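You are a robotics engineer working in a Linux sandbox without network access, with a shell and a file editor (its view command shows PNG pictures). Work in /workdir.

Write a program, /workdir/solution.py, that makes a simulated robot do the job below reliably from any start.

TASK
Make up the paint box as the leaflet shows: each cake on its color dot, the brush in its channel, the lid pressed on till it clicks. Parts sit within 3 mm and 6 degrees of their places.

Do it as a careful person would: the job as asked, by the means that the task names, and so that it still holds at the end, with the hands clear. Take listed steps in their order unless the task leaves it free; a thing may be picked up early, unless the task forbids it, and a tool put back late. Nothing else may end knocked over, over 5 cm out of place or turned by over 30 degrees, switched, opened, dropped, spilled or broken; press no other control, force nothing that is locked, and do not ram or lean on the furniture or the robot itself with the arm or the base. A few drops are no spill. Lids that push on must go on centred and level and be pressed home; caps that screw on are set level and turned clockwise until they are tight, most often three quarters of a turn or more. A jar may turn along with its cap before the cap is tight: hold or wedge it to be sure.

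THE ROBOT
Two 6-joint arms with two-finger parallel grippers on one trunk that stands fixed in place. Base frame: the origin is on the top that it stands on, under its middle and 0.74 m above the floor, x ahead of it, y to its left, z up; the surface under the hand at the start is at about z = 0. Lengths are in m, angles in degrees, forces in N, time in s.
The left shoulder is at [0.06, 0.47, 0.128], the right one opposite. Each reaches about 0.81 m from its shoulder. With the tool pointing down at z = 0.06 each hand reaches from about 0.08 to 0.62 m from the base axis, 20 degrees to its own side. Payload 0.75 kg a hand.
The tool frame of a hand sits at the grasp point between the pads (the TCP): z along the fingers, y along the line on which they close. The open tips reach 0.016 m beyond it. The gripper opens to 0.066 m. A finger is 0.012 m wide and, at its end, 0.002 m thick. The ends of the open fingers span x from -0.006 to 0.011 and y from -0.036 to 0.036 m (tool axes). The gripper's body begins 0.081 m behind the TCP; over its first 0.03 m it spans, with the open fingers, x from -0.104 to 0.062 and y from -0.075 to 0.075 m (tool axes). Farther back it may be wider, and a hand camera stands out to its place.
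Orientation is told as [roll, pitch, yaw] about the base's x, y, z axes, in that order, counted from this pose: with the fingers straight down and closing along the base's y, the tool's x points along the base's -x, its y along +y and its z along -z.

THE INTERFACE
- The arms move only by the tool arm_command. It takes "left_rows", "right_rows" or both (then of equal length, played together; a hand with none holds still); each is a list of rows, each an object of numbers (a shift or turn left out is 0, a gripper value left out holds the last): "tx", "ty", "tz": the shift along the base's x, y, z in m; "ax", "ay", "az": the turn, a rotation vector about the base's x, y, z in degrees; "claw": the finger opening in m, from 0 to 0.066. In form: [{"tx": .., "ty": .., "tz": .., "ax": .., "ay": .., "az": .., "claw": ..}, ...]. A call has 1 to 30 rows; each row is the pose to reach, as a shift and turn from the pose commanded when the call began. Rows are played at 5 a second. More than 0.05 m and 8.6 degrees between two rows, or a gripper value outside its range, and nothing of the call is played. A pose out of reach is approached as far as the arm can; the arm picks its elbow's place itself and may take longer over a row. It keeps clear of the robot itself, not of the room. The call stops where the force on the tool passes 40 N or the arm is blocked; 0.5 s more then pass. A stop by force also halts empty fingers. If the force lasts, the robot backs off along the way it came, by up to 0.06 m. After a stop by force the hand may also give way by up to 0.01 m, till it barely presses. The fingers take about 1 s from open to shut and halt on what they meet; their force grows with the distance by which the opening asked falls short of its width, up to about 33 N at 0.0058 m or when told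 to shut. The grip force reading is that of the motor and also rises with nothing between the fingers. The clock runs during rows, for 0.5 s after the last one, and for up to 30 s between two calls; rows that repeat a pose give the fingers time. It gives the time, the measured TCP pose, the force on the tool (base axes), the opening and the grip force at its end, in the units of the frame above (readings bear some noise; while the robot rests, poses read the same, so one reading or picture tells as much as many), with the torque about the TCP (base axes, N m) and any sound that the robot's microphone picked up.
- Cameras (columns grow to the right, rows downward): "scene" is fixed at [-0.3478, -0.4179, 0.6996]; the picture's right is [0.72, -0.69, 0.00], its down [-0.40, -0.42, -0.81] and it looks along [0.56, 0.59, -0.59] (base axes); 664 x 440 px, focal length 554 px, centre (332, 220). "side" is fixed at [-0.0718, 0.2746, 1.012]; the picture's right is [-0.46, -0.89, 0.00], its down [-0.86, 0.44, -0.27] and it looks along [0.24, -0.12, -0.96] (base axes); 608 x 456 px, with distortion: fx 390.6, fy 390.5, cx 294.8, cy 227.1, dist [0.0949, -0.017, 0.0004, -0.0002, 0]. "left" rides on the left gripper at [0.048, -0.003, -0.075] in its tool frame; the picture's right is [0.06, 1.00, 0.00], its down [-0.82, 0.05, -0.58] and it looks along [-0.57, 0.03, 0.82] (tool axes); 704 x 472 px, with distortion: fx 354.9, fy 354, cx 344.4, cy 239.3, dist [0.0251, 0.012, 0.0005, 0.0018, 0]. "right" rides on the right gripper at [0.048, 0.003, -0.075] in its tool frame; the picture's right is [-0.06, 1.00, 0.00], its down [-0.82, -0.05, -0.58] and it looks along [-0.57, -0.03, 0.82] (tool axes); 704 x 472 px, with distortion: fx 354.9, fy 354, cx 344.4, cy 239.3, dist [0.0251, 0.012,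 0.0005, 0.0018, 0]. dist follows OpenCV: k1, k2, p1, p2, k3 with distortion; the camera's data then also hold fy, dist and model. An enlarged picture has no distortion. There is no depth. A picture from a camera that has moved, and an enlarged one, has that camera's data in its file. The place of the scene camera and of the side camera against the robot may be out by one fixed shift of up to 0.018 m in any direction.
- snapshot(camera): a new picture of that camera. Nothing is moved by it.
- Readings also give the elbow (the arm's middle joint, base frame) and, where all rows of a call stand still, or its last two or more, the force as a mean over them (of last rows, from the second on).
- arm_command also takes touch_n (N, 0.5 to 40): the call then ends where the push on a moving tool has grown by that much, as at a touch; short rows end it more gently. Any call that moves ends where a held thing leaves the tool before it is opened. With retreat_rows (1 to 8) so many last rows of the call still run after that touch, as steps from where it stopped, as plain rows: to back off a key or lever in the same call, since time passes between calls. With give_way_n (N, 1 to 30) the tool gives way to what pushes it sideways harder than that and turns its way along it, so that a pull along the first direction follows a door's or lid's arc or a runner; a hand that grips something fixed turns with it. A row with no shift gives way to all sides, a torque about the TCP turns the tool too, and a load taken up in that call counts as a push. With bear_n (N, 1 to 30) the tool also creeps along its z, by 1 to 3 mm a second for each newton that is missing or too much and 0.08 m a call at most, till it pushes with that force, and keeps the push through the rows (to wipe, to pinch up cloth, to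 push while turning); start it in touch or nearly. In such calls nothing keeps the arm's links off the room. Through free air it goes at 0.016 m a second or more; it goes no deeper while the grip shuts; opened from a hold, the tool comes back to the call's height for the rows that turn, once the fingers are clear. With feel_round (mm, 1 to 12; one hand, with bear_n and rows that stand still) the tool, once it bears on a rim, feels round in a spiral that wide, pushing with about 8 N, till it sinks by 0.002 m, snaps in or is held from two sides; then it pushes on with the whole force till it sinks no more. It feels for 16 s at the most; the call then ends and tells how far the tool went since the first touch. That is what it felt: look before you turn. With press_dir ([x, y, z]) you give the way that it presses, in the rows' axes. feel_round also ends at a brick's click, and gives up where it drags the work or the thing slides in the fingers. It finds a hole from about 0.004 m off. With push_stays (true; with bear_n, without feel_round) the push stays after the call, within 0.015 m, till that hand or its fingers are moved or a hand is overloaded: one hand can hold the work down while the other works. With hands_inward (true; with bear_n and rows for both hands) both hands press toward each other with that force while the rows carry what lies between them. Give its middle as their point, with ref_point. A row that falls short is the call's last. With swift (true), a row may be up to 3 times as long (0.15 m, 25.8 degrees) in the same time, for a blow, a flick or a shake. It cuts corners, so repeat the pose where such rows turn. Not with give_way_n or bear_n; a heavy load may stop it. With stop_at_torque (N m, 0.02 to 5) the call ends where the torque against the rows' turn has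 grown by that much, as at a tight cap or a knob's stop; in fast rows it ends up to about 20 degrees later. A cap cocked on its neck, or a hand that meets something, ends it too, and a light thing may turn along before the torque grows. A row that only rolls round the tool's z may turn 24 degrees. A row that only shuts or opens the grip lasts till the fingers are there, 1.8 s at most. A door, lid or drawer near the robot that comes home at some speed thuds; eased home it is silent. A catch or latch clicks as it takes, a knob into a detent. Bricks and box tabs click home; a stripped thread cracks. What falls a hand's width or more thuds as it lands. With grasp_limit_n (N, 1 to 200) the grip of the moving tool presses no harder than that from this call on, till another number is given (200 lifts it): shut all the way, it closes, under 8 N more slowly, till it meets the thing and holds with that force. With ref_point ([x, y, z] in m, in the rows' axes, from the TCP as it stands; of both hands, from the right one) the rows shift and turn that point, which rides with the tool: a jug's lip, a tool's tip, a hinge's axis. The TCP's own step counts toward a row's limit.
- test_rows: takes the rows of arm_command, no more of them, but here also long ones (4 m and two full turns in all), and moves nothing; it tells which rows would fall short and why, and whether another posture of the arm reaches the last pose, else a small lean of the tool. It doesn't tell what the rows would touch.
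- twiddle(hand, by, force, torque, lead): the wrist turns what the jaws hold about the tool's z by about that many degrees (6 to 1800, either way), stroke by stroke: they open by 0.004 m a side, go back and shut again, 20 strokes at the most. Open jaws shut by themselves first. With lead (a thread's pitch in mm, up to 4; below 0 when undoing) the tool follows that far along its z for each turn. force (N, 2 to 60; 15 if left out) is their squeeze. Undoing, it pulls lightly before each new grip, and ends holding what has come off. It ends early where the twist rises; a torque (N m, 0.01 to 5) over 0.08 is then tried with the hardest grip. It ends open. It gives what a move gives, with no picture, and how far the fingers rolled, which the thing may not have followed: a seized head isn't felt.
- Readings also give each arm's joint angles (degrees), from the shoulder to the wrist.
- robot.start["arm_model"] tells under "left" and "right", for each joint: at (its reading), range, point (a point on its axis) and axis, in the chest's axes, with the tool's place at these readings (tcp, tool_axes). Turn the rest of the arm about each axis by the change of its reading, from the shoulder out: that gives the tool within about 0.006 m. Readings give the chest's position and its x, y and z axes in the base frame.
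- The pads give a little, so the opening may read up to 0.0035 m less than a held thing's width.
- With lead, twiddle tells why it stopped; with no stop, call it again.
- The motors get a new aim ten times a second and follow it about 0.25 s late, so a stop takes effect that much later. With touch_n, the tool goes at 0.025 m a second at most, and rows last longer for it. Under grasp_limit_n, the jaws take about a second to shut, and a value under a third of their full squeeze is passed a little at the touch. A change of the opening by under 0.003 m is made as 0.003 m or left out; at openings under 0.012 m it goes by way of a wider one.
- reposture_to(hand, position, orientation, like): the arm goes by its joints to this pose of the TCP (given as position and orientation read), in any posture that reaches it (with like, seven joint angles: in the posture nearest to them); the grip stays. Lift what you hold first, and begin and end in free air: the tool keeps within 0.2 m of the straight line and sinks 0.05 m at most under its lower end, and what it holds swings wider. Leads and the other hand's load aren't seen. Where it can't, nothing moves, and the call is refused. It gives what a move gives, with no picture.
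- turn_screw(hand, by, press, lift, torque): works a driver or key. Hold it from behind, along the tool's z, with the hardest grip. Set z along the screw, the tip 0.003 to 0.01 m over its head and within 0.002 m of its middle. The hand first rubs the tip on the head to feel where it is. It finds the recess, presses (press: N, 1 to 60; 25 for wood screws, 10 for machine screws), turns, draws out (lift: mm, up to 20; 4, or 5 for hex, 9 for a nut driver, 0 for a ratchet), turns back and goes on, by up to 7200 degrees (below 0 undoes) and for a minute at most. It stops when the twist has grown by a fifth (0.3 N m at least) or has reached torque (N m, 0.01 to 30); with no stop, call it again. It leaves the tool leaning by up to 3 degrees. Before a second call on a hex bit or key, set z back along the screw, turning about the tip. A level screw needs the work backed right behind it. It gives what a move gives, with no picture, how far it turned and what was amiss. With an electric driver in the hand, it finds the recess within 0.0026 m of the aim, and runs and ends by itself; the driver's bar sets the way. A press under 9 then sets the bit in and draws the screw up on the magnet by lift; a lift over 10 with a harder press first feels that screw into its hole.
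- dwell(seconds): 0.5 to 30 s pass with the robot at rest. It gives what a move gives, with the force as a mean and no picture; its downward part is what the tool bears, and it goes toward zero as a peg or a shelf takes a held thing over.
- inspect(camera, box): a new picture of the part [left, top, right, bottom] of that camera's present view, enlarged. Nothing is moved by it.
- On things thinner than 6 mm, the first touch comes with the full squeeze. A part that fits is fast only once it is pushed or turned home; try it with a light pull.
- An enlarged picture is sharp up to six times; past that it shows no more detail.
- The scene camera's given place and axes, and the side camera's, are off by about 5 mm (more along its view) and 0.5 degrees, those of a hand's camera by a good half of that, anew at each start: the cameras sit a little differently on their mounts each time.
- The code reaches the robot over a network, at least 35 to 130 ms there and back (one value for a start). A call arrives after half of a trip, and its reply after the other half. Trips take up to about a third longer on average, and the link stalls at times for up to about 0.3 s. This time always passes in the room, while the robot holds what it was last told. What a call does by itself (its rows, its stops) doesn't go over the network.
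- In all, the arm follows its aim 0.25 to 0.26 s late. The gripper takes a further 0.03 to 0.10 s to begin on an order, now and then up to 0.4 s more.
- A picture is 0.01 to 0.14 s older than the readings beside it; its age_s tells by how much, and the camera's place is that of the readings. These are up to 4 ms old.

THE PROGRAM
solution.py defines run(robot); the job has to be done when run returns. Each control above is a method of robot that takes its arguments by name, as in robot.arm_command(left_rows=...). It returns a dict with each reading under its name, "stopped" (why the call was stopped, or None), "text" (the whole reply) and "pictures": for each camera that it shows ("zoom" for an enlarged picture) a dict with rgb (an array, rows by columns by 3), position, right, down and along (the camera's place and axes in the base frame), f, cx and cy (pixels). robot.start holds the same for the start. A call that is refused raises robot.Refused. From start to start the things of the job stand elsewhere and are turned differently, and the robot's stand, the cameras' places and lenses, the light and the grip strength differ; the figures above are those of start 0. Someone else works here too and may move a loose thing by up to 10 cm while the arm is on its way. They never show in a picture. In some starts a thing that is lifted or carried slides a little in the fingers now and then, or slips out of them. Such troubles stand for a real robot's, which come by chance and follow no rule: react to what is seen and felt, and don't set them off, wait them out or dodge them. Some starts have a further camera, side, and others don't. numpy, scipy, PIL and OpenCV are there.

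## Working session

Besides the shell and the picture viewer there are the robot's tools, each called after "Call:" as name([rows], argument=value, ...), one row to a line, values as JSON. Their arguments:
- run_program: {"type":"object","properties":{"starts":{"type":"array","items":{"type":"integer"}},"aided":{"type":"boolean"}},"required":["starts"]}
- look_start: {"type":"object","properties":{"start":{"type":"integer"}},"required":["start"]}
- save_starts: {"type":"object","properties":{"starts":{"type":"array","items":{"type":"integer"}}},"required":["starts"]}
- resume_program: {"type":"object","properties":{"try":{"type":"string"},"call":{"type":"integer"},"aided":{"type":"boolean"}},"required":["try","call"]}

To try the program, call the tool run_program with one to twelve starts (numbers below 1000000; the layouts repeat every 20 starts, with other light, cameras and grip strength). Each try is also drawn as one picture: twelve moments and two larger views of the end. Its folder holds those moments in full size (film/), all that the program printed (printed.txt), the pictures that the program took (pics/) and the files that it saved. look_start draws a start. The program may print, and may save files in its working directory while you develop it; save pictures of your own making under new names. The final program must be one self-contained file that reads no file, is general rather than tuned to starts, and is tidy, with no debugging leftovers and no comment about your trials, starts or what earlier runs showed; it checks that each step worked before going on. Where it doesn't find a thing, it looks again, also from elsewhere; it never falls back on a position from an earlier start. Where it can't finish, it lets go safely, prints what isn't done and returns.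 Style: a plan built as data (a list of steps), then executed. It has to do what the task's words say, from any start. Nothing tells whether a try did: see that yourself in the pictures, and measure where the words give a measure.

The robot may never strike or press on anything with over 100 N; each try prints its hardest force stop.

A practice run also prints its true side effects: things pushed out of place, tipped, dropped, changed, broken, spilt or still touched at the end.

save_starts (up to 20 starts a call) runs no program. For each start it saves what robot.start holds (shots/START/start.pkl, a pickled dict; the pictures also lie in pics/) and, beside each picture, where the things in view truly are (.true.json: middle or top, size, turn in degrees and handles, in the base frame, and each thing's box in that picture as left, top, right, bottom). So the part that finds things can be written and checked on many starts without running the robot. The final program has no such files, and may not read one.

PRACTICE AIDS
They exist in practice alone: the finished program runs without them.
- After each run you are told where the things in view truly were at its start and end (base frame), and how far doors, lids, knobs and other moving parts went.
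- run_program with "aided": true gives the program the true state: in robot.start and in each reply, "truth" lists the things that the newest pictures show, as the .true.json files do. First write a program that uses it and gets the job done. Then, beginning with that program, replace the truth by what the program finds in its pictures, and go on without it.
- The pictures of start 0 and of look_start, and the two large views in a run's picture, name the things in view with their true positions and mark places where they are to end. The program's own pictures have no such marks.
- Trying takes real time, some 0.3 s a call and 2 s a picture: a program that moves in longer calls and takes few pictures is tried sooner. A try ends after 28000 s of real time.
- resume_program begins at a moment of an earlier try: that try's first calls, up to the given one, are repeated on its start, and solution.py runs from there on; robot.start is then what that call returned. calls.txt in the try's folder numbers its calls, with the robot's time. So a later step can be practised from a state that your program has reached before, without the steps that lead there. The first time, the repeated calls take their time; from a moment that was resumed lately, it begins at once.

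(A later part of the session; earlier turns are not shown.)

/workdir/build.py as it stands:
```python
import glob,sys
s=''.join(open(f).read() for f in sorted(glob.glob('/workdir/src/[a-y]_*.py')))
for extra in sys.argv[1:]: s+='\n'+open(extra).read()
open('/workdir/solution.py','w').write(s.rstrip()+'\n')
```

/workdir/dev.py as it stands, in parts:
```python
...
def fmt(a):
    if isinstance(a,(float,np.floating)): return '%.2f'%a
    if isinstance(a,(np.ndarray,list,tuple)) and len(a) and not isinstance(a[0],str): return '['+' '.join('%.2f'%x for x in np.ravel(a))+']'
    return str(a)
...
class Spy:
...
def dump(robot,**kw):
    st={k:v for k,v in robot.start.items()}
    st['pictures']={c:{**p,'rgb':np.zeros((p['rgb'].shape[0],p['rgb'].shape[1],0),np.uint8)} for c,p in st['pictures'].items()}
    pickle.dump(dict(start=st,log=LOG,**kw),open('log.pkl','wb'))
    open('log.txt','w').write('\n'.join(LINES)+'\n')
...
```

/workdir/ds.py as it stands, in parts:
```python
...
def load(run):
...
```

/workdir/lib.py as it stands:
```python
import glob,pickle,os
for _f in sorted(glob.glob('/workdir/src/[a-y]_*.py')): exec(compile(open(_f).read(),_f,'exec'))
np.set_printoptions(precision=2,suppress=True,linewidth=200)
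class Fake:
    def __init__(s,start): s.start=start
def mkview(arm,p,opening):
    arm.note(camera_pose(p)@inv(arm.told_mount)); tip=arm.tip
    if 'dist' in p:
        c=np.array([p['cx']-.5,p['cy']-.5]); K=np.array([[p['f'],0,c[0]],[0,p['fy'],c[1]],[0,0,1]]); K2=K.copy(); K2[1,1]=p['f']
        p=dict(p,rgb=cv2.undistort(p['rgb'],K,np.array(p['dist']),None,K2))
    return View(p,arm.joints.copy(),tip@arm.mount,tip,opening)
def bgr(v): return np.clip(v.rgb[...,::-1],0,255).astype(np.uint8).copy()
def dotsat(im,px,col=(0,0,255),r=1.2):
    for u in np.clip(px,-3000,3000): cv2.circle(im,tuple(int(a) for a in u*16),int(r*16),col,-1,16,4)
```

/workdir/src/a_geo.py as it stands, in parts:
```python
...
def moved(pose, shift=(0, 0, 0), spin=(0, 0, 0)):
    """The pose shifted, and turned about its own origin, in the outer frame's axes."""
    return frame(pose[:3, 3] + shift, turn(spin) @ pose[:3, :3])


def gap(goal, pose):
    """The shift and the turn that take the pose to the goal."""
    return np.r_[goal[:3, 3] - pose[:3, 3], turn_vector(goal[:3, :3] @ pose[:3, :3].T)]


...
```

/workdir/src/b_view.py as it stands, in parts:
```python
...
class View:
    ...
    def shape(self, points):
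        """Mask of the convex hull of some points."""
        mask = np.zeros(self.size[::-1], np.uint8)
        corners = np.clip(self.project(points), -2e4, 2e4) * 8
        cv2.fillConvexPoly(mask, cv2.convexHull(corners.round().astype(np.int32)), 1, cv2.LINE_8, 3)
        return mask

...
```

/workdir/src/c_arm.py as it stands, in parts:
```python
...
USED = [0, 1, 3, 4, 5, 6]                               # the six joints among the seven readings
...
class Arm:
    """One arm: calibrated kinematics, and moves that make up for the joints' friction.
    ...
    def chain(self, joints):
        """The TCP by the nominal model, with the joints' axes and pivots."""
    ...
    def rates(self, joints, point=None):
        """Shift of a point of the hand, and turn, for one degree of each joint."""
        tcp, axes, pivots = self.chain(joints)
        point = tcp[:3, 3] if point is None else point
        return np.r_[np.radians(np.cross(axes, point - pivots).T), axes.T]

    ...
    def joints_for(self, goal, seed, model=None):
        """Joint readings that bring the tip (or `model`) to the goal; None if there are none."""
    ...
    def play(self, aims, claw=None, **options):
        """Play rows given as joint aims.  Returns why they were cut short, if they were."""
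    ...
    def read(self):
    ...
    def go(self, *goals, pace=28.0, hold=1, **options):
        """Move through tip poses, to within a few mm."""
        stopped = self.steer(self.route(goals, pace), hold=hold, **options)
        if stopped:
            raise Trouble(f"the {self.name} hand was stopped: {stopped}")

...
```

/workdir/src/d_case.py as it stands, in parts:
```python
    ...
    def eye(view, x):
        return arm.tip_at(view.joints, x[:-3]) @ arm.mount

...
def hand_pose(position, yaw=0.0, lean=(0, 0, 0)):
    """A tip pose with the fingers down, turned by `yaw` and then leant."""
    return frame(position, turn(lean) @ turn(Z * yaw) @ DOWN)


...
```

View /workdir/v/a.png

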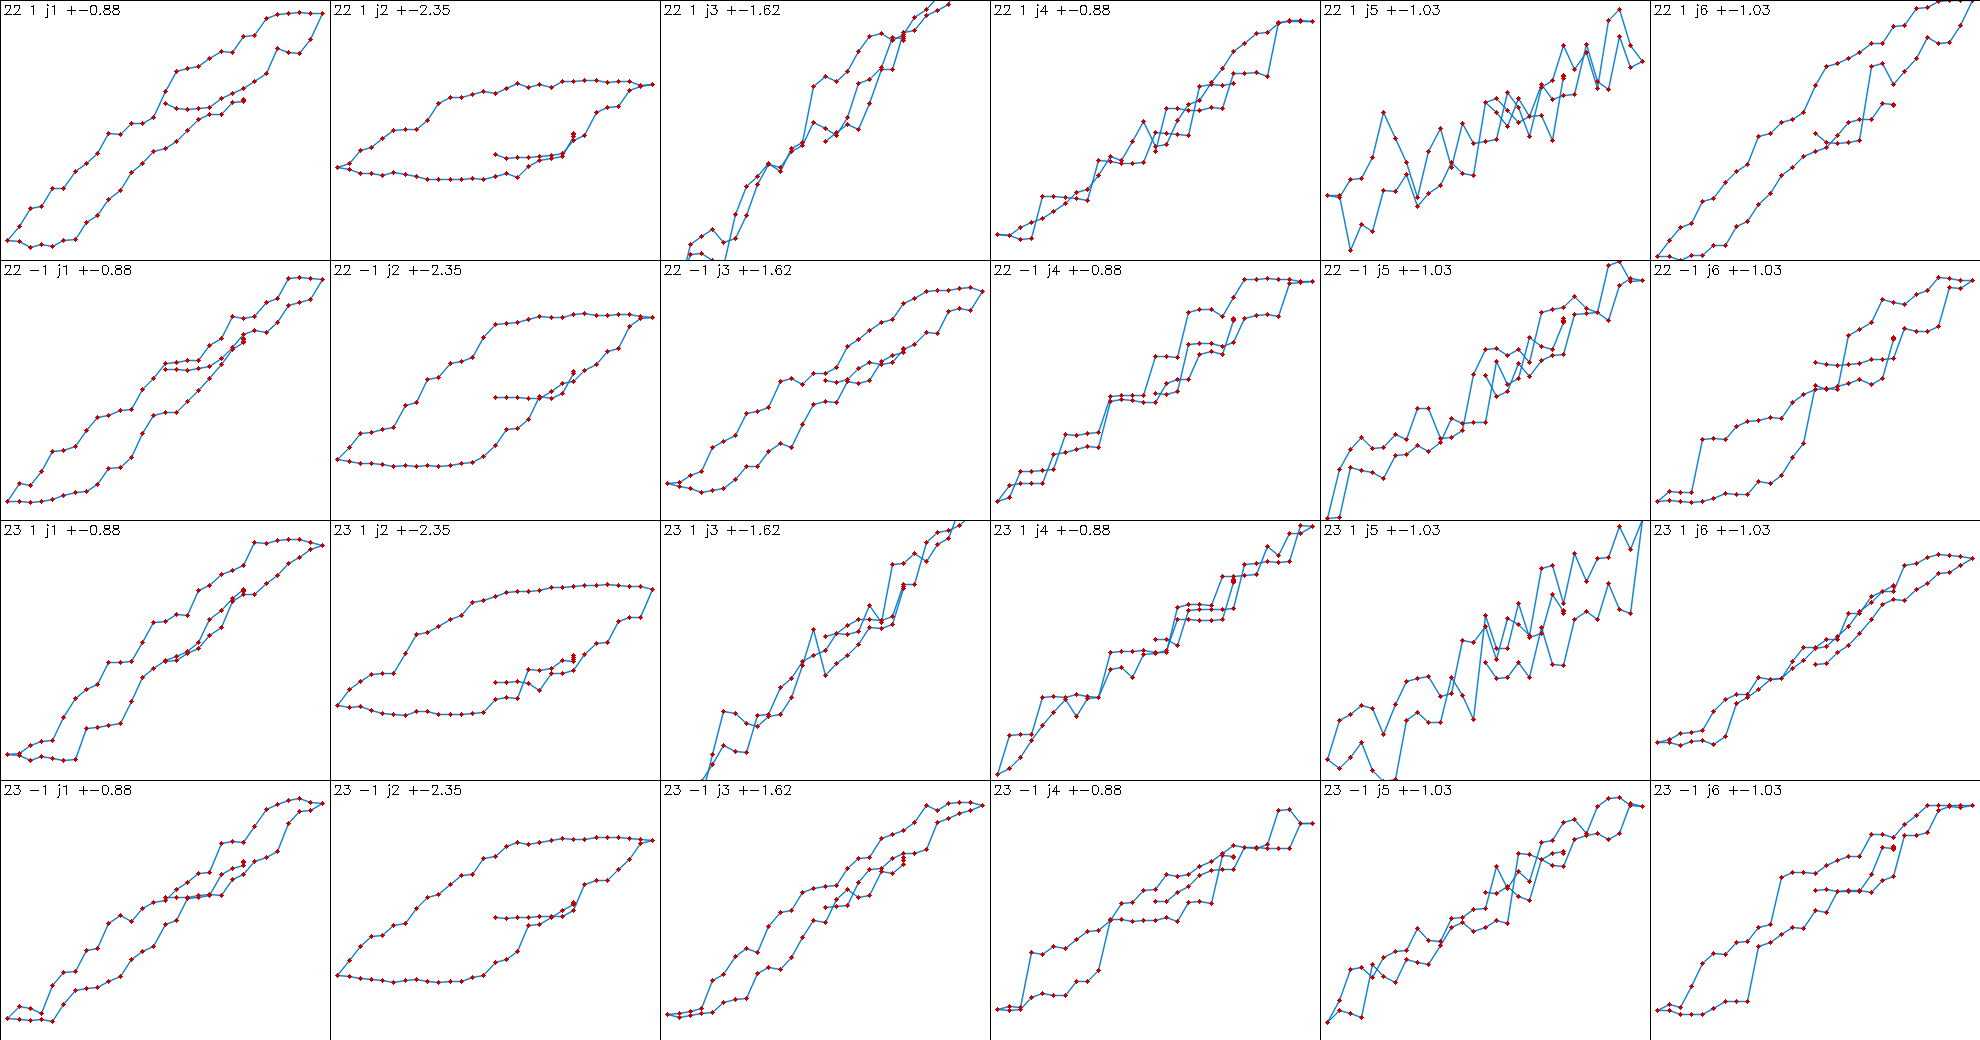

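```bash
cd /workdir && cat > t.py <<'E'
exec(open('lib.py').read())
import json
st=pickle.load(open('shots/2/start.pkl','rb'))
R=pickle.load(open('runs/008_start22/id.pkl','rb')); R=[x for x in R if x[0]==1]
fs=sorted(glob.glob('runs/008_start22/pics/*_zoom.json'))
print(open(fs[0]).read()[:600])
arm=Arm(Fake(st),'left'); P0=arm.chain(R[0][4])[0]; A0=arm.chain(R[0][2])[0]
for s,k,a,q1,q2 in R[12:40]:
    print(k,'aim',gap(arm.chain(a)[0],A0),'got',gap(arm.chain(q2)[0],P0),'dq',q2-R[0][4],'read-pic',np.abs(q1-q2).max().round(2))
E
python3 t.py
```

```text
{"position": [0.2753, 0.0147, 0.1806], "right": [0.9979, 0.0576, -0.028], "down": [0.0633, -0.822, 0.566], "along": [0.0097, -0.5666, -0.8239], "f": 1979.9, "cx": 258.2, "cy": 1322.9, "age_s": 0.035}
12 aim [-12.09   4.49 -24.88   3.49   2.24   0.13] got [ -9.76   6.69 -21.26   3.13   2.29   0.39] dq [0.34 1.15 2.08 0.88 0.53 0.72] read-pic 0.11
13 aim [-13.11   4.92 -26.91   3.78   2.42   0.15] got [-10.21   5.58 -22.05   2.98   2.21   0.44] dq [0.43 1.24 2.06 0.88 0.28 0.86] read-pic 0.15
14 aim [-14.13   5.36 -28.94   4.07   2.6    0.16] got [-11.81   5.1  -22.31   3.06   2.22   0.46] dq [0.61 1.27 2.05 0.88 0.33 1.06] read-pic 0.36
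13 aim [-13.11   4.92 -26.91   3.78   2.42   0.15] got [-12.12   5.71 -22.43   3.22   2.3    0.45] dq [0.61 1.25 2.13 0.89 0.46 1.05] read-pic 0.24
12 aim [-12.09   4.49 -24.88   3.49   2.24   0.13] got [-12.18   5.72 -21.69   3.29   2.33   0.43] dq [0.62 1.33 1.85 0.89 0.74 1.05] read-pic 0.21
11 aim [-11.07   4.06 -22.84   3.19   2.06   0.12] got [-11.89   5.39 -21.62   3.2    2.27   0.44] dq [0.61 1.33 1.82 0.86 0.65 1.05] read-pic 0.22
10 aim [-10.05   3.65 -20.79   2.9    1.87   0.11] got [-10.82   3.68 -21.43   2.68   1.98   0.41] dq [0.6  1.31 1.8  0.8  0.11 1.  ] read-pic 0.25
9 aim [ -9.04   3.24 -18.74   2.61   1.69   0.1 ] got [-10.8    4.18 -20.84   2.83   2.04   0.42] dq [0.58 1.33 1.65 0.8  0.4  0.99] read-pic 0.23
8 aim [ -8.02   2.84 -16.68   2.32   1.5    0.09] got [ -9.22   3.92 -20.5    2.64   1.9    0.41] dq [0.46 1.35 1.55 0.73 0.26 0.86] read-pic 0.25
7 aim [ -7.01   2.46 -14.62   2.03   1.32   0.07] got [ -8.93   3.9  -19.19   2.62   1.83   0.4 ] dq [0.45 1.32 1.33 0.67 0.45 0.85] read-pic 0.27
6 aim [ -6.     2.08 -12.55   1.73   1.13   0.06] got [ -7.13   3.31 -18.87   2.33   1.6    0.38] dq [0.34 1.32 1.26 0.56 0.17 0.72] read-pic 0.19
5 aim [ -5.     1.71 -10.47   1.44   0.94   0.05] got [ -6.87   3.47 -18.35   2.3    1.47   0.37] dq [0.35 1.22 1.35 0.46 0.12 0.71] read-pic 0.14
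4 aim [-3.99  1.35 -8.39  1.15  0.76  0.04] got [ -5.54   2.48 -18.83   2.01   1.22   0.35] dq [ 0.3   1.27  1.31  0.34 -0.27  0.65] read-pic 0.18
3 aim [-2.99  1.   -6.3   0.87  0.57  0.03] got [ -5.01   2.78 -17.32   2.01   1.19   0.35] dq [ 0.25  1.22  1.12  0.32 -0.04  0.6 ] read-pic 0.23
2 aim [-1.99  0.66 -4.21  0.58  0.38  0.02] got [ -4.37   2.55 -16.71   1.99   1.07   0.32] dq [0.24 1.29 0.87 0.21 0.08 0.56] read-pic 0.38
1 aim [-0.99  0.32 -2.11  0.29  0.19  0.01] got [ -2.96   1.23 -15.35   1.53   0.7    0.33] dq [ 0.22  1.2   0.75  0.04 -0.29  0.54] read-pic 0.34
0 aim [0. 0. 0. 0. 0. 0.] got [ -1.73   1.88 -14.81   1.49   0.67   0.32] dq [ 0.08  1.11  0.81  0.03 -0.31  0.39] read-pic 0.2
-1 aim [ 0.99 -0.31  2.11 -0.29 -0.19 -0.01] got [ -0.51   1.82 -14.36   1.29   0.78   0.28] dq [-0.1   1.14  0.68  0.2  -0.32  0.17] read-pic 0.17
-2 aim [ 1.98 -0.62  4.23 -0.57 -0.38 -0.02] got [  1.05   0.37 -10.27   0.8    0.43   0.26] dq [-0.14  1.08 -0.01  0.07 -0.16  0.11] read-pic 0.26
-3 aim [ 2.97 -0.91  6.35 -0.86 -0.57 -0.03] got [ 2.03 -0.82 -9.56  0.43  0.12  0.24] dq [-0.14  1.04 -0.08 -0.06 -0.51  0.09] read-pic 0.25
-4 aim [ 3.95 -1.2   8.48 -1.15 -0.77 -0.04] got [ 2.58 -0.52 -7.96  0.43  0.15  0.22] dq [-0.21  1.03 -0.37 -0.04 -0.2   0.  ] read-pic 0.26
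-5 aim [ 4.93 -1.47 10.62 -1.43 -0.96 -0.05] got [ 3.12 -0.68 -7.56  0.32 -0.04  0.2 ] dq [-0.21  0.93 -0.27 -0.17 -0.39 -0.02] read-pic 0.22
-6 aim [ 5.91 -1.74 12.76 -1.72 -1.16 -0.06] got [ 5.42 -1.87 -3.63 -0.43 -0.47  0.12] dq [-0.34  0.61 -0.44 -0.26 -0.75 -0.24] read-pic 0.13
-7 aim [ 6.89 -1.99 14.91 -2.   -1.35 -0.06] got [ 5.84 -1.14 -1.54 -0.42 -0.49  0.12] dq [-0.41  0.46 -0.56 -0.28 -0.47 -0.3 ] read-pic 0.27
-8 aim [ 7.86 -2.24 17.06 -2.29 -1.55 -0.07] got [ 6.79 -1.31  0.37 -0.54 -0.62  0.09] dq [-0.46  0.45 -0.91 -0.35 -0.28 -0.38] read-pic 0.18
-9 aim [ 8.83 -2.48 19.22 -2.57 -1.74 -0.08] got [ 8.59 -2.13  3.91 -0.94 -0.86  0.07] dq [-0.58  0.43 -1.55 -0.41 -0.08 -0.51] read-pic 0.12
-10 aim [ 9.8  -2.71 21.38 -2.86 -1.94 -0.09] got [ 9.15 -3.    4.83 -1.3  -1.07  0.06] dq [-0.58  0.3  -1.48 -0.45 -0.43 -0.54] read-pic 0.25
-11 aim [10.76 -2.92 23.55 -3.14 -2.14 -0.1 ] got [10.48 -2.78  6.02 -1.52 -1.2   0.01] dq [-0.7   0.13 -1.39 -0.48 -0.6  -0.71] read-pic 0.13
```

```bash
cd /workdir && cat > x3.py <<'E'
def run(robot):
    robot=Spy(robot); arms=[Arm(robot,'left'),Arm(robot,'right')]; R=[]
    arms[1].go(hand_pose((230,-370,200)))
    arm=arms[0]
    arm.go(hand_pose((279,0,90),-90),hold=2)
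    st=np.array([.04,.14,.1,.06,.06,.07])
    for j in range(6):
        a0=arm.aim.copy()
        for k in list(range(0,13))+list(range(11,-13,-1))+list(range(-11,1)):
            arm.play([a0+st*k*np.eye(6)[j]]*2); r=arm.reply
            R.append((j,k*st[j],np.array(r['left_joint angles'])[USED],np.array(r['left_position'])*1000,np.array(r['left_orientation'])))
    pickle.dump((R,arm.rates(arm.joints)),open('id.pkl','wb'))
E
python3 build.py dev.py x3.py
cat > t.py <<'E'
import pickle,numpy as np,cv2,glob
np.set_printoptions(precision=2,suppress=True,linewidth=200)
W,H=330,260; rows=[]
R,J=pickle.load(open(sorted(glob.glob('runs/*/id.pkl'))[-1],'rb'))
cols=[(0,0,255),(0,160,0),(255,0,0),(0,160,200),(200,0,200),(0,0,0)]
for kind in (2,3):
    row=[]
    for j in range(6):
        A=np.array([x[1] for x in R if x[0]==j]); Q=np.array([x[kind] for x in R if x[0]==j]); Q=Q-Q[0]
        im=np.full((H*3//2,W,3),255,np.uint8); m=abs(A).max()*1.05; mq=max(abs(Q).max()*1.1,.5)
        for i in range(Q.shape[1]):
            P=np.c_[W/2+A/m*W/2,H*.75-Q[:,i]/mq*H*.75+i].astype(np.int32); cv2.polylines(im,[P],False,cols[i],1,16)
            for p in P: cv2.circle(im,tuple(map(int,p)),2,cols[i],-1)
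        cv2.putText(im,f'j{j+1} aim+-{m:.2f} y+-{mq:.2f}',(3,14),0,.45,(0,0,0),1); cv2.rectangle(im,(0,0),(W,H*3//2),(0,0,0)); row.append(im)
    rows.append(np.hstack(row))
cv2.imwrite('v/a.png',np.vstack(rows)); print(J)
E
```

```text
(no output)
```

Call:
run_program(starts=[22], aided=true)

```text
start 22: the program ran to its end; ended at 293 s after 296 calls; force stops 0; side effects: none; picture: runs/009_start22/film.png
truly, at the start (base frame, m): paint cake middle [0.268, 0.348, 0.007], turned 148.0 degrees; paint cake middle [0.216, -0.242, 0.016], turned 11.0 degrees; paint cake middle [0.316, 0.187, 0.016], turned -174.0 degrees; paint cake middle [0.274, -0.31, 0.016], turned -149.0 degrees; paint cake middle [0.388, -0.3, 0.016], turned 145.0 degrees; paint cake middle [0.201, 0.178, 0.016], turned -48.0 degrees; paint cake middle [0.172, -0.295, 0.01], turned 21.0 degrees; paint cake middle [0.417, 0.258, 0.012], turned -92.0 degrees; paint cake middle [0.343, -0.282, 0.016], turned 155.0 degrees; paint cake middle [0.355, 0.155, 0.016], turned 175.0 degrees; paint cake middle [0.347, 0.287, 0.007], turned 120.0 degrees; paint brush middle [0.202, -0.03, 0.022], turned -90.0 degrees; paint case lid middle [0.363, -0.03, 0.018], turned -90.0 degrees; paint kit board middle [0.297, -0.03, 0.011], turned -90.0 degrees; paint case middle [0.272, -0.03, 0.013], turned -90.0 degrees; paint box leaflet middle [0.567, -0.111, 0.133], turned -103.0 degrees
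truly, at the end (base frame, m): paint cake middle [0.268, 0.348, 0.007], turned 148.0 degrees; paint cake middle [0.216, -0.242, 0.016], turned 11.0 degrees; paint cake middle [0.316, 0.187, 0.016], turned -174.0 degrees; paint cake middle [0.274, -0.31, 0.016], turned -149.0 degrees; paint cake middle [0.388, -0.3, 0.016], turned 145.0 degrees; paint cake middle [0.201, 0.178, 0.016], turned -48.0 degrees; paint cake middle [0.172, -0.295, 0.01], turned 21.0 degrees; paint cake middle [0.417, 0.258, 0.012], turned -92.0 degrees; paint cake middle [0.343, -0.282, 0.016], turned 155.0 degrees; paint cake middle [0.355, 0.155, 0.016], turned 175.0 degrees; paint cake middle [0.347, 0.287, 0.007], turned 120.0 degrees; paint brush middle [0.202, -0.03, 0.022], turned -90.0 degrees; paint case lid middle [0.363, -0.03, 0.018], turned -90.0 degrees; paint case middle [0.272, -0.03, 0.013], turned -90.0 degrees; paint kit board middle [0.297, -0.03, 0.011], turned -90.0 degrees; day cup middle [0.28, -0.403, 0.015], turned -90.0 degrees
```

```bash
cd /workdir && python3 t.py
```

```text
[[-8.22 -0.18 -1.72 -3.14 -1.49  0.  ]
 [-3.79  0.38  3.64 -1.49  3.15 -0.  ]
 [-0.   -9.05 -5.12  0.08  0.09 -0.  ]
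 [ 0.    0.9   0.9  -0.42  0.9   0.03]
 [ 0.    0.43  0.43  0.9   0.43 -0.01]
 [-1.    0.   -0.    0.1  -0.02  1.  ]]
```

View /workdir/v/a.png

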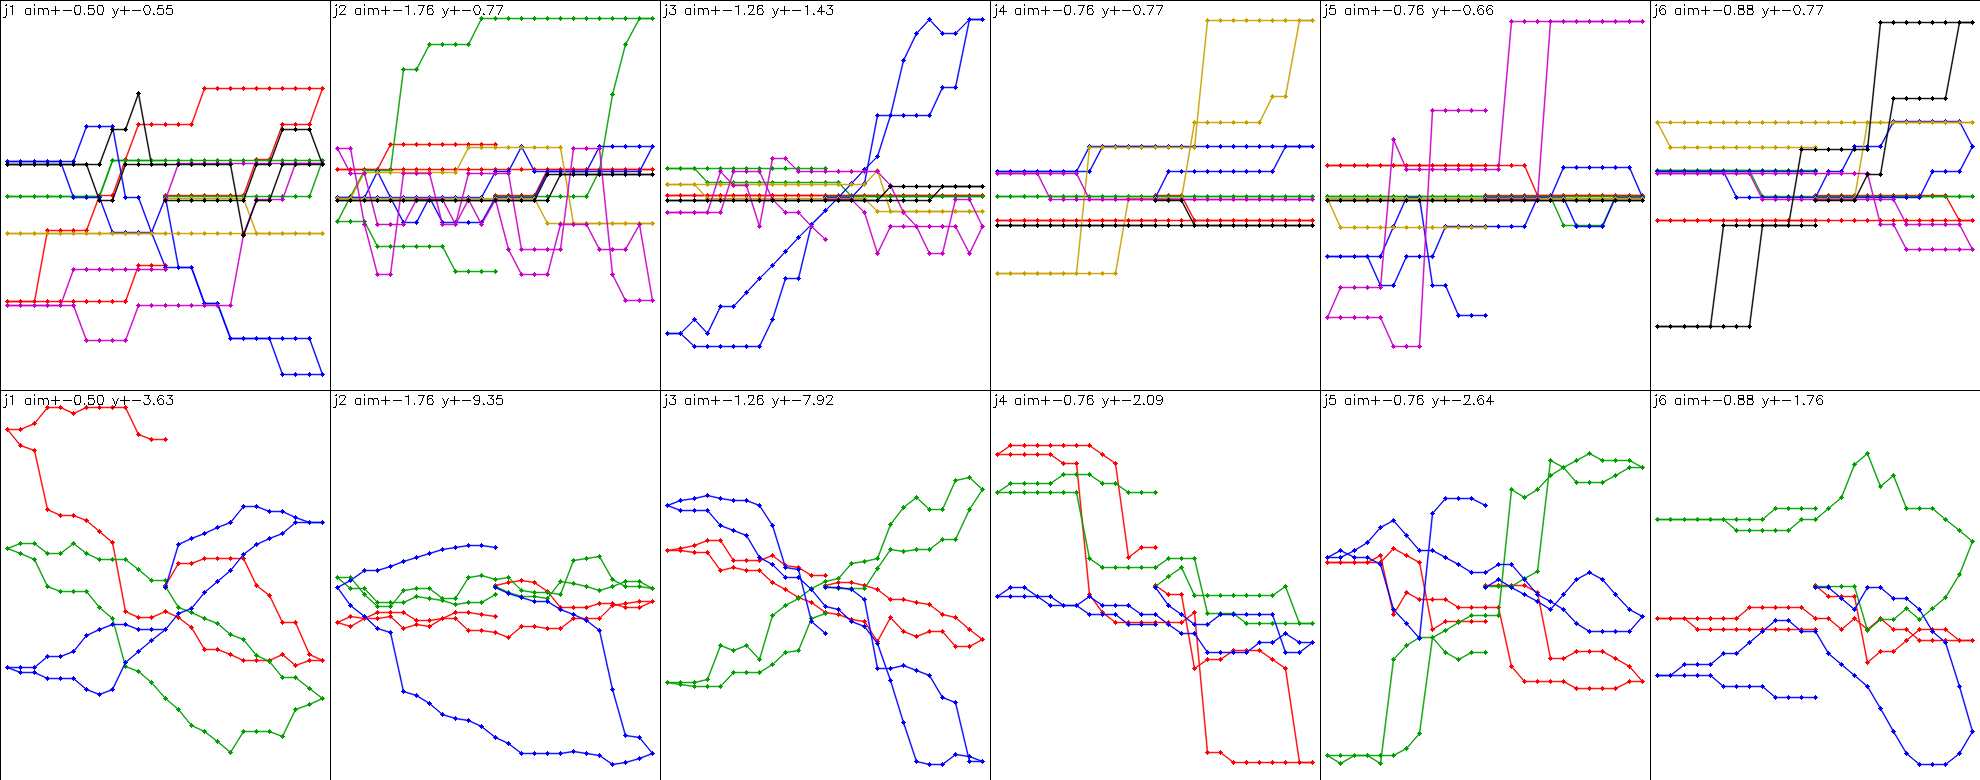

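```bash
cd /workdir && cat > x3.py <<'E'
def run(robot):
    robot=Spy(robot); arms=[Arm(robot,'left'),Arm(robot,'right')]; out=[]
    arms[1].go(hand_pose((230,-370,200)))
    arm=arms[0]
    for y in (-50,70):
      for method in (0,1):
        G=hand_pose((279+method*3,y,90),-90)
        arm.go(G,hold=2); a0=arm.aim.copy(); A=arm.chain(a0)[0]; corr=np.zeros(6)
        for it in range(7):
            def aim(h): return arm.joints_for(moved(A,corr[:3]+Z*h,corr[3:]),a0,lambda q:arm.chain(q)[0])
            top=aim(26); s=np.sign(aim(0)-top); s[[0,3,5]]=1
            pre=top-s*np.array([.7,0,1.2,.8,.6,1.])
            if method==0: path=[aim(12),pre,pre,top,aim(18),aim(10),aim(5),aim(0),aim(0)]
            else: path=[aim(12),pre,pre,top,aim(13),aim(0),aim(0)]
            arm.play(path); e=gap(G,arm.tip); p0=arm.tip
            ds=[]
            for h in (-1.5,-3,-6):
                arm.play([aim(h)]*2); ds.append(gap(arm.tip,p0)[:3])
            out.append(f'y{y} m{method} it{it} err {fmt(e)} then '+' '.join(fmt(d) for d in ds))
            if it!=3: corr+=e*(1 if it<2 else .7)
    open('log.txt','w').write('\n'.join(out))
E
python3 build.py dev.py x3.py
```

```text
(no output)
```

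Call:
run_program(starts=[22])

```text
start 22: the program crashed; ended at 69 s after 51 calls; force stops 0; side effects: none; picture: runs/010_start22/film.png
truly, at the start (base frame, m): paint cake middle [0.268, 0.348, 0.007], turned 148.0 degrees; paint cake middle [0.216, -0.242, 0.016], turned 11.0 degrees; paint cake middle [0.316, 0.187, 0.016], turned -174.0 degrees; paint cake middle [0.274, -0.31, 0.016], turned -149.0 degrees; paint cake middle [0.388, -0.3, 0.016], turned 145.0 degrees; paint cake middle [0.201, 0.178, 0.016], turned -48.0 degrees; paint cake middle [0.172, -0.295, 0.01], turned 21.0 degrees; paint cake middle [0.417, 0.258, 0.012], turned -92.0 degrees; paint cake middle [0.343, -0.282, 0.016], turned 155.0 degrees; paint cake middle [0.355, 0.155, 0.016], turned 175.0 degrees; paint cake middle [0.347, 0.287, 0.007], turned 120.0 degrees; paint brush middle [0.202, -0.03, 0.022], turned -90.0 degrees; paint case lid middle [0.363, -0.03, 0.018], turned -90.0 degrees; paint kit board middle [0.297, -0.03, 0.011], turned -90.0 degrees; paint case middle [0.272, -0.03, 0.013], turned -90.0 degrees; paint box leaflet middle [0.567, -0.111, 0.133], turned -103.0 degrees
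truly, at the end (base frame, m): paint cake middle [0.268, 0.348, 0.007], turned 148.0 degrees; paint cake middle [0.216, -0.242, 0.016], turned 11.0 degrees; paint cake middle [0.316, 0.187, 0.016], turned -174.0 degrees; paint cake middle [0.274, -0.31, 0.016], turned -149.0 degrees; paint cake middle [0.388, -0.3, 0.016], turned 145.0 degrees; paint cake middle [0.201, 0.178, 0.016], turned -48.0 degrees; paint cake middle [0.172, -0.295, 0.01], turned 21.0 degrees; paint cake middle [0.417, 0.258, 0.012], turned -92.0 degrees; paint cake middle [0.343, -0.282, 0.016], turned 155.0 degrees; paint cake middle [0.355, 0.155, 0.016], turned 175.0 degrees; paint cake middle [0.347, 0.287, 0.007], turned 120.0 degrees; paint brush middle [0.202, -0.03, 0.022], turned -90.0 degrees; paint case lid middle [0.363, -0.03, 0.018], turned -90.0 degrees; paint case middle [0.272, -0.03, 0.013], turned -90.0 degrees; paint kit board middle [0.297, -0.03, 0.011], turned -90.0 degrees; day cup middle [0.28, -0.403, 0.015], turned -90.0 degrees
Traceback (most recent call last):
  File "solution.py", line 1356, in run
    top=aim(26); s=np.sign(aim(0)-top); s[[0,3,5]]=1
                           ~~~~~~^~~~
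TypeError: unsupported operand type(s) for -: 'float' and 'NoneType'
```

```bash
cd /workdir && cat $(ls -d runs/* | tail -1)/log.txt
```

```text
cat: runs/010_start22/log.txt: No such file or directory
```

```bash
cd /workdir && ls -la . src runs | head -100 && wc -l src/*.py && cat build.py dev.py
```

```text
.:
total 860
drwxr-xr-x  8 agent agent   4096 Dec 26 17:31 .
drwxr-xr-x 22 root  root    4096 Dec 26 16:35 ..
-rw-r--r--  1 agent agent   1786 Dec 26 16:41 base.py
-rw-r--r--  1 agent agent    206 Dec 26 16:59 build.py
-rw-r--r--  1 agent agent 703816 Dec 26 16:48 cal.pkl
-rw-r--r--  1 agent agent   7805 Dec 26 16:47 cal.py
-rw-r--r--  1 agent agent   1971 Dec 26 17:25 dev.py
-rw-r--r--  1 agent agent   1484 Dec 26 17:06 ds.py
-rw-r--r--  1 agent agent    811 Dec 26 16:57 kin.pkl
-rw-r--r--  1 agent agent   2691 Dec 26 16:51 kin.py
-rw-r--r--  1 agent agent   2024 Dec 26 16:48 kin2.py
-rw-r--r--  1 agent agent    825 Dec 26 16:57 lib.py
-rw-r--r--  1 agent agent   1280 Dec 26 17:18 mkseen.py
-rw-r--r--  1 agent agent    656 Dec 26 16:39 mont.py
drwxr-xr-x  2 agent agent   4096 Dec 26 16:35 pics
drwxr-xr-x 24 agent agent   4096 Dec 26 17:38 runs
drwxr-xr-x 22 agent agent   4096 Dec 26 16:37 shots
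-rw-r--r--  1 agent agent  66104 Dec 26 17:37 solution.py
drwxr-xr-x  2 agent agent   4096 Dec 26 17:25 src
drwxr-xr-x  3 agent agent   4096 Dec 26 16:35 start0
-rw-r--r--  1 agent agent    879 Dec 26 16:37 summ.py
-rw-r--r--  1 agent agent    951 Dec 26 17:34 t.py
-rw-r--r--  1 agent agent   1015 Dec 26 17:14 t2.py
drwxr-xr-x  2 agent agent   4096 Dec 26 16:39 v
-rw-r--r--  1 agent agent   2320 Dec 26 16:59 x1.py
-rw-r--r--  1 agent agent    558 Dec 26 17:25 x2.py
-rw-r--r--  1 agent agent   1101 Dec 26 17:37 x3.py

runs:
total 96
drwxr-xr-x 24 agent agent 4096 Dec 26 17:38 .
drwxr-xr-x  8 agent agent 4096 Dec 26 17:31 ..
drwxr-xr-x  4 agent agent 4096 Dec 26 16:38 002_start4
drwxr-xr-x  4 agent agent 4096 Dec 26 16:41 003_start4
drwxr-xr-x  4 agent agent 4096 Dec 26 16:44 004_start1
drwxr-xr-x  4 agent agent 4096 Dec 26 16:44 004_start4
drwxr-xr-x  4 agent agent 4096 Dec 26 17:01 005_start20
drwxr-xr-x  4 agent agent 4096 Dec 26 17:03 006_start22
drwxr-xr-x  4 agent agent 4096 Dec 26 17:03 006_start23
drwxr-xr-x  4 agent agent 4096 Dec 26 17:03 006_start25
drwxr-xr-x  4 agent agent 4096 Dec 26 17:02 006_start26
drwxr-xr-x  4 agent agent 4096 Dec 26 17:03 006_start27
drwxr-xr-x  4 agent agent 4096 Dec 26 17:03 006_start28
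drwxr-xr-x  4 agent agent 4096 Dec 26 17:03 006_start29
drwxr-xr-x  4 agent agent 4096 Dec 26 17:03 006_start31
drwxr-xr-x  4 agent agent 4096 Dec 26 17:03 006_start32
drwxr-xr-x  4 agent agent 4096 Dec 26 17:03 006_start33
drwxr-xr-x  4 agent agent 4096 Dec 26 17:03 006_start34
drwxr-xr-x  4 agent agent 4096 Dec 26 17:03 006_start36
drwxr-xr-x  4 agent agent 4096 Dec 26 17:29 007_start22
drwxr-xr-x  4 agent agent 4096 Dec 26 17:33 008_start22
drwxr-xr-x  4 agent agent 4096 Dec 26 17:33 008_start23
drwxr-xr-x  4 agent agent 4096 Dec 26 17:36 009_start22
drwxr-xr-x  4 agent agent 4096 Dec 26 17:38 010_start22

src:
total 84
drwxr-xr-x 2 agent agent  4096 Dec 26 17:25 .
drwxr-xr-x 8 agent agent  4096 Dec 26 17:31 ..
-rw-r--r-- 1 agent agent  3457 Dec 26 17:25 a_geo.py
-rw-r--r-- 1 agent agent  7404 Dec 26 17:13 b_view.py
-rw-r--r-- 1 agent agent 13058 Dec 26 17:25 c_arm.py
-rw-r--r-- 1 agent agent  7693 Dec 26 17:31 d_case.py
-rw-r--r-- 1 agent agent 10481 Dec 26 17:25 e_cakes.py
-rw-r--r-- 1 agent agent  4238 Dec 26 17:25 f_room.py
-rw-r--r-- 1 agent agent 16699 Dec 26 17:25 g_job.py
  110 src/a_geo.py
  154 src/b_view.py
  257 src/c_arm.py
  165 src/d_case.py
  205 src/e_cakes.py
   90 src/f_room.py
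  327 src/g_job.py
 1308 total
import glob,sys
s=''.join(open(f).read() for f in sorted(glob.glob('/workdir/src/[a-y]_*.py')))
for extra in sys.argv[1:]: s+='\n'+open(extra).read()
open('/workdir/solution.py','w').write(s.rstrip()+'\n')
import pickle,time,traceback
np.set_printoptions(precision=2,suppress=True,linewidth=200)
LOG=[]; TAG=['']; LINES=[]; SPY=[None]
def fmt(a):
    if isinstance(a,(float,np.floating)): return '%.2f'%a
    if isinstance(a,(np.ndarray,list,tuple)) and len(a) and not isinstance(a[0],str): return '['+' '.join('%.2f'%x for x in np.ravel(a))+']'
    return str(a)
def say(*a,quiet=False):
    LINES.append('%4d|%3d '%(SPY[0].n,len(LOG)-1)+' '.join(fmt(x) for x in a))
class Spy:
    def __init__(s,robot): s.r=robot; s.start=robot.start; s.Refused=robot.Refused; s.n=0; s.truth=robot.start.get('truth'); SPY[0]=s
    def __getattr__(s,name):
        def f(**kw):
            s.n+=1; r=getattr(s.r,name)(**kw)
            if 'truth' in r: s.truth=r['truth']
            if name in('arm_command','test_rows'):
                extra=[l for l in r['text'].split('\n') if not l.startswith(('time','left_','right_','chest','left joints','right joints'))]
                if extra: say('   [%s]'%name,' | '.join(extra)[:300])
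            if name=='inspect': s.pic={k:v for k,v in r['pictures']['zoom'].items() if k!='rgb'}
            return r
        return f
_look=Arm.look
def look(self,*a,**k):
    v=_look(self,*a,**k); v.n=self.robot.n
    LOG.append(dict(n=self.robot.n,h=self.name,tag=TAG[0],pic=self.robot.pic,joints=v.joints,eye=v.eye,tip=v.tip,opening=v.opening,truth=self.robot.truth,state=STATE[0]())); return v
STATE=[lambda:None]
Arm.look=look
def dump(robot,**kw):
    st={k:v for k,v in robot.start.items()}
    st['pictures']={c:{**p,'rgb':np.zeros((p['rgb'].shape[0],p['rgb'].shape[1],0),np.uint8)} for c,p in st['pictures'].items()}
    pickle.dump(dict(start=st,log=LOG,**kw),open('log.pkl','wb'))
    open('log.txt','w').write('\n'.join(LINES)+'\n')
def watch(b):
    STATE[0]=lambda:dict(case=b.case,board=b.board,lid=b.lid,brush=b.brush,cakes=dict(b.cakes),filled=set(b.filled))
def cal_of(b): return {a.name:(a.mount,a.offsets,b.case,a.base) for a in b.arms}
```

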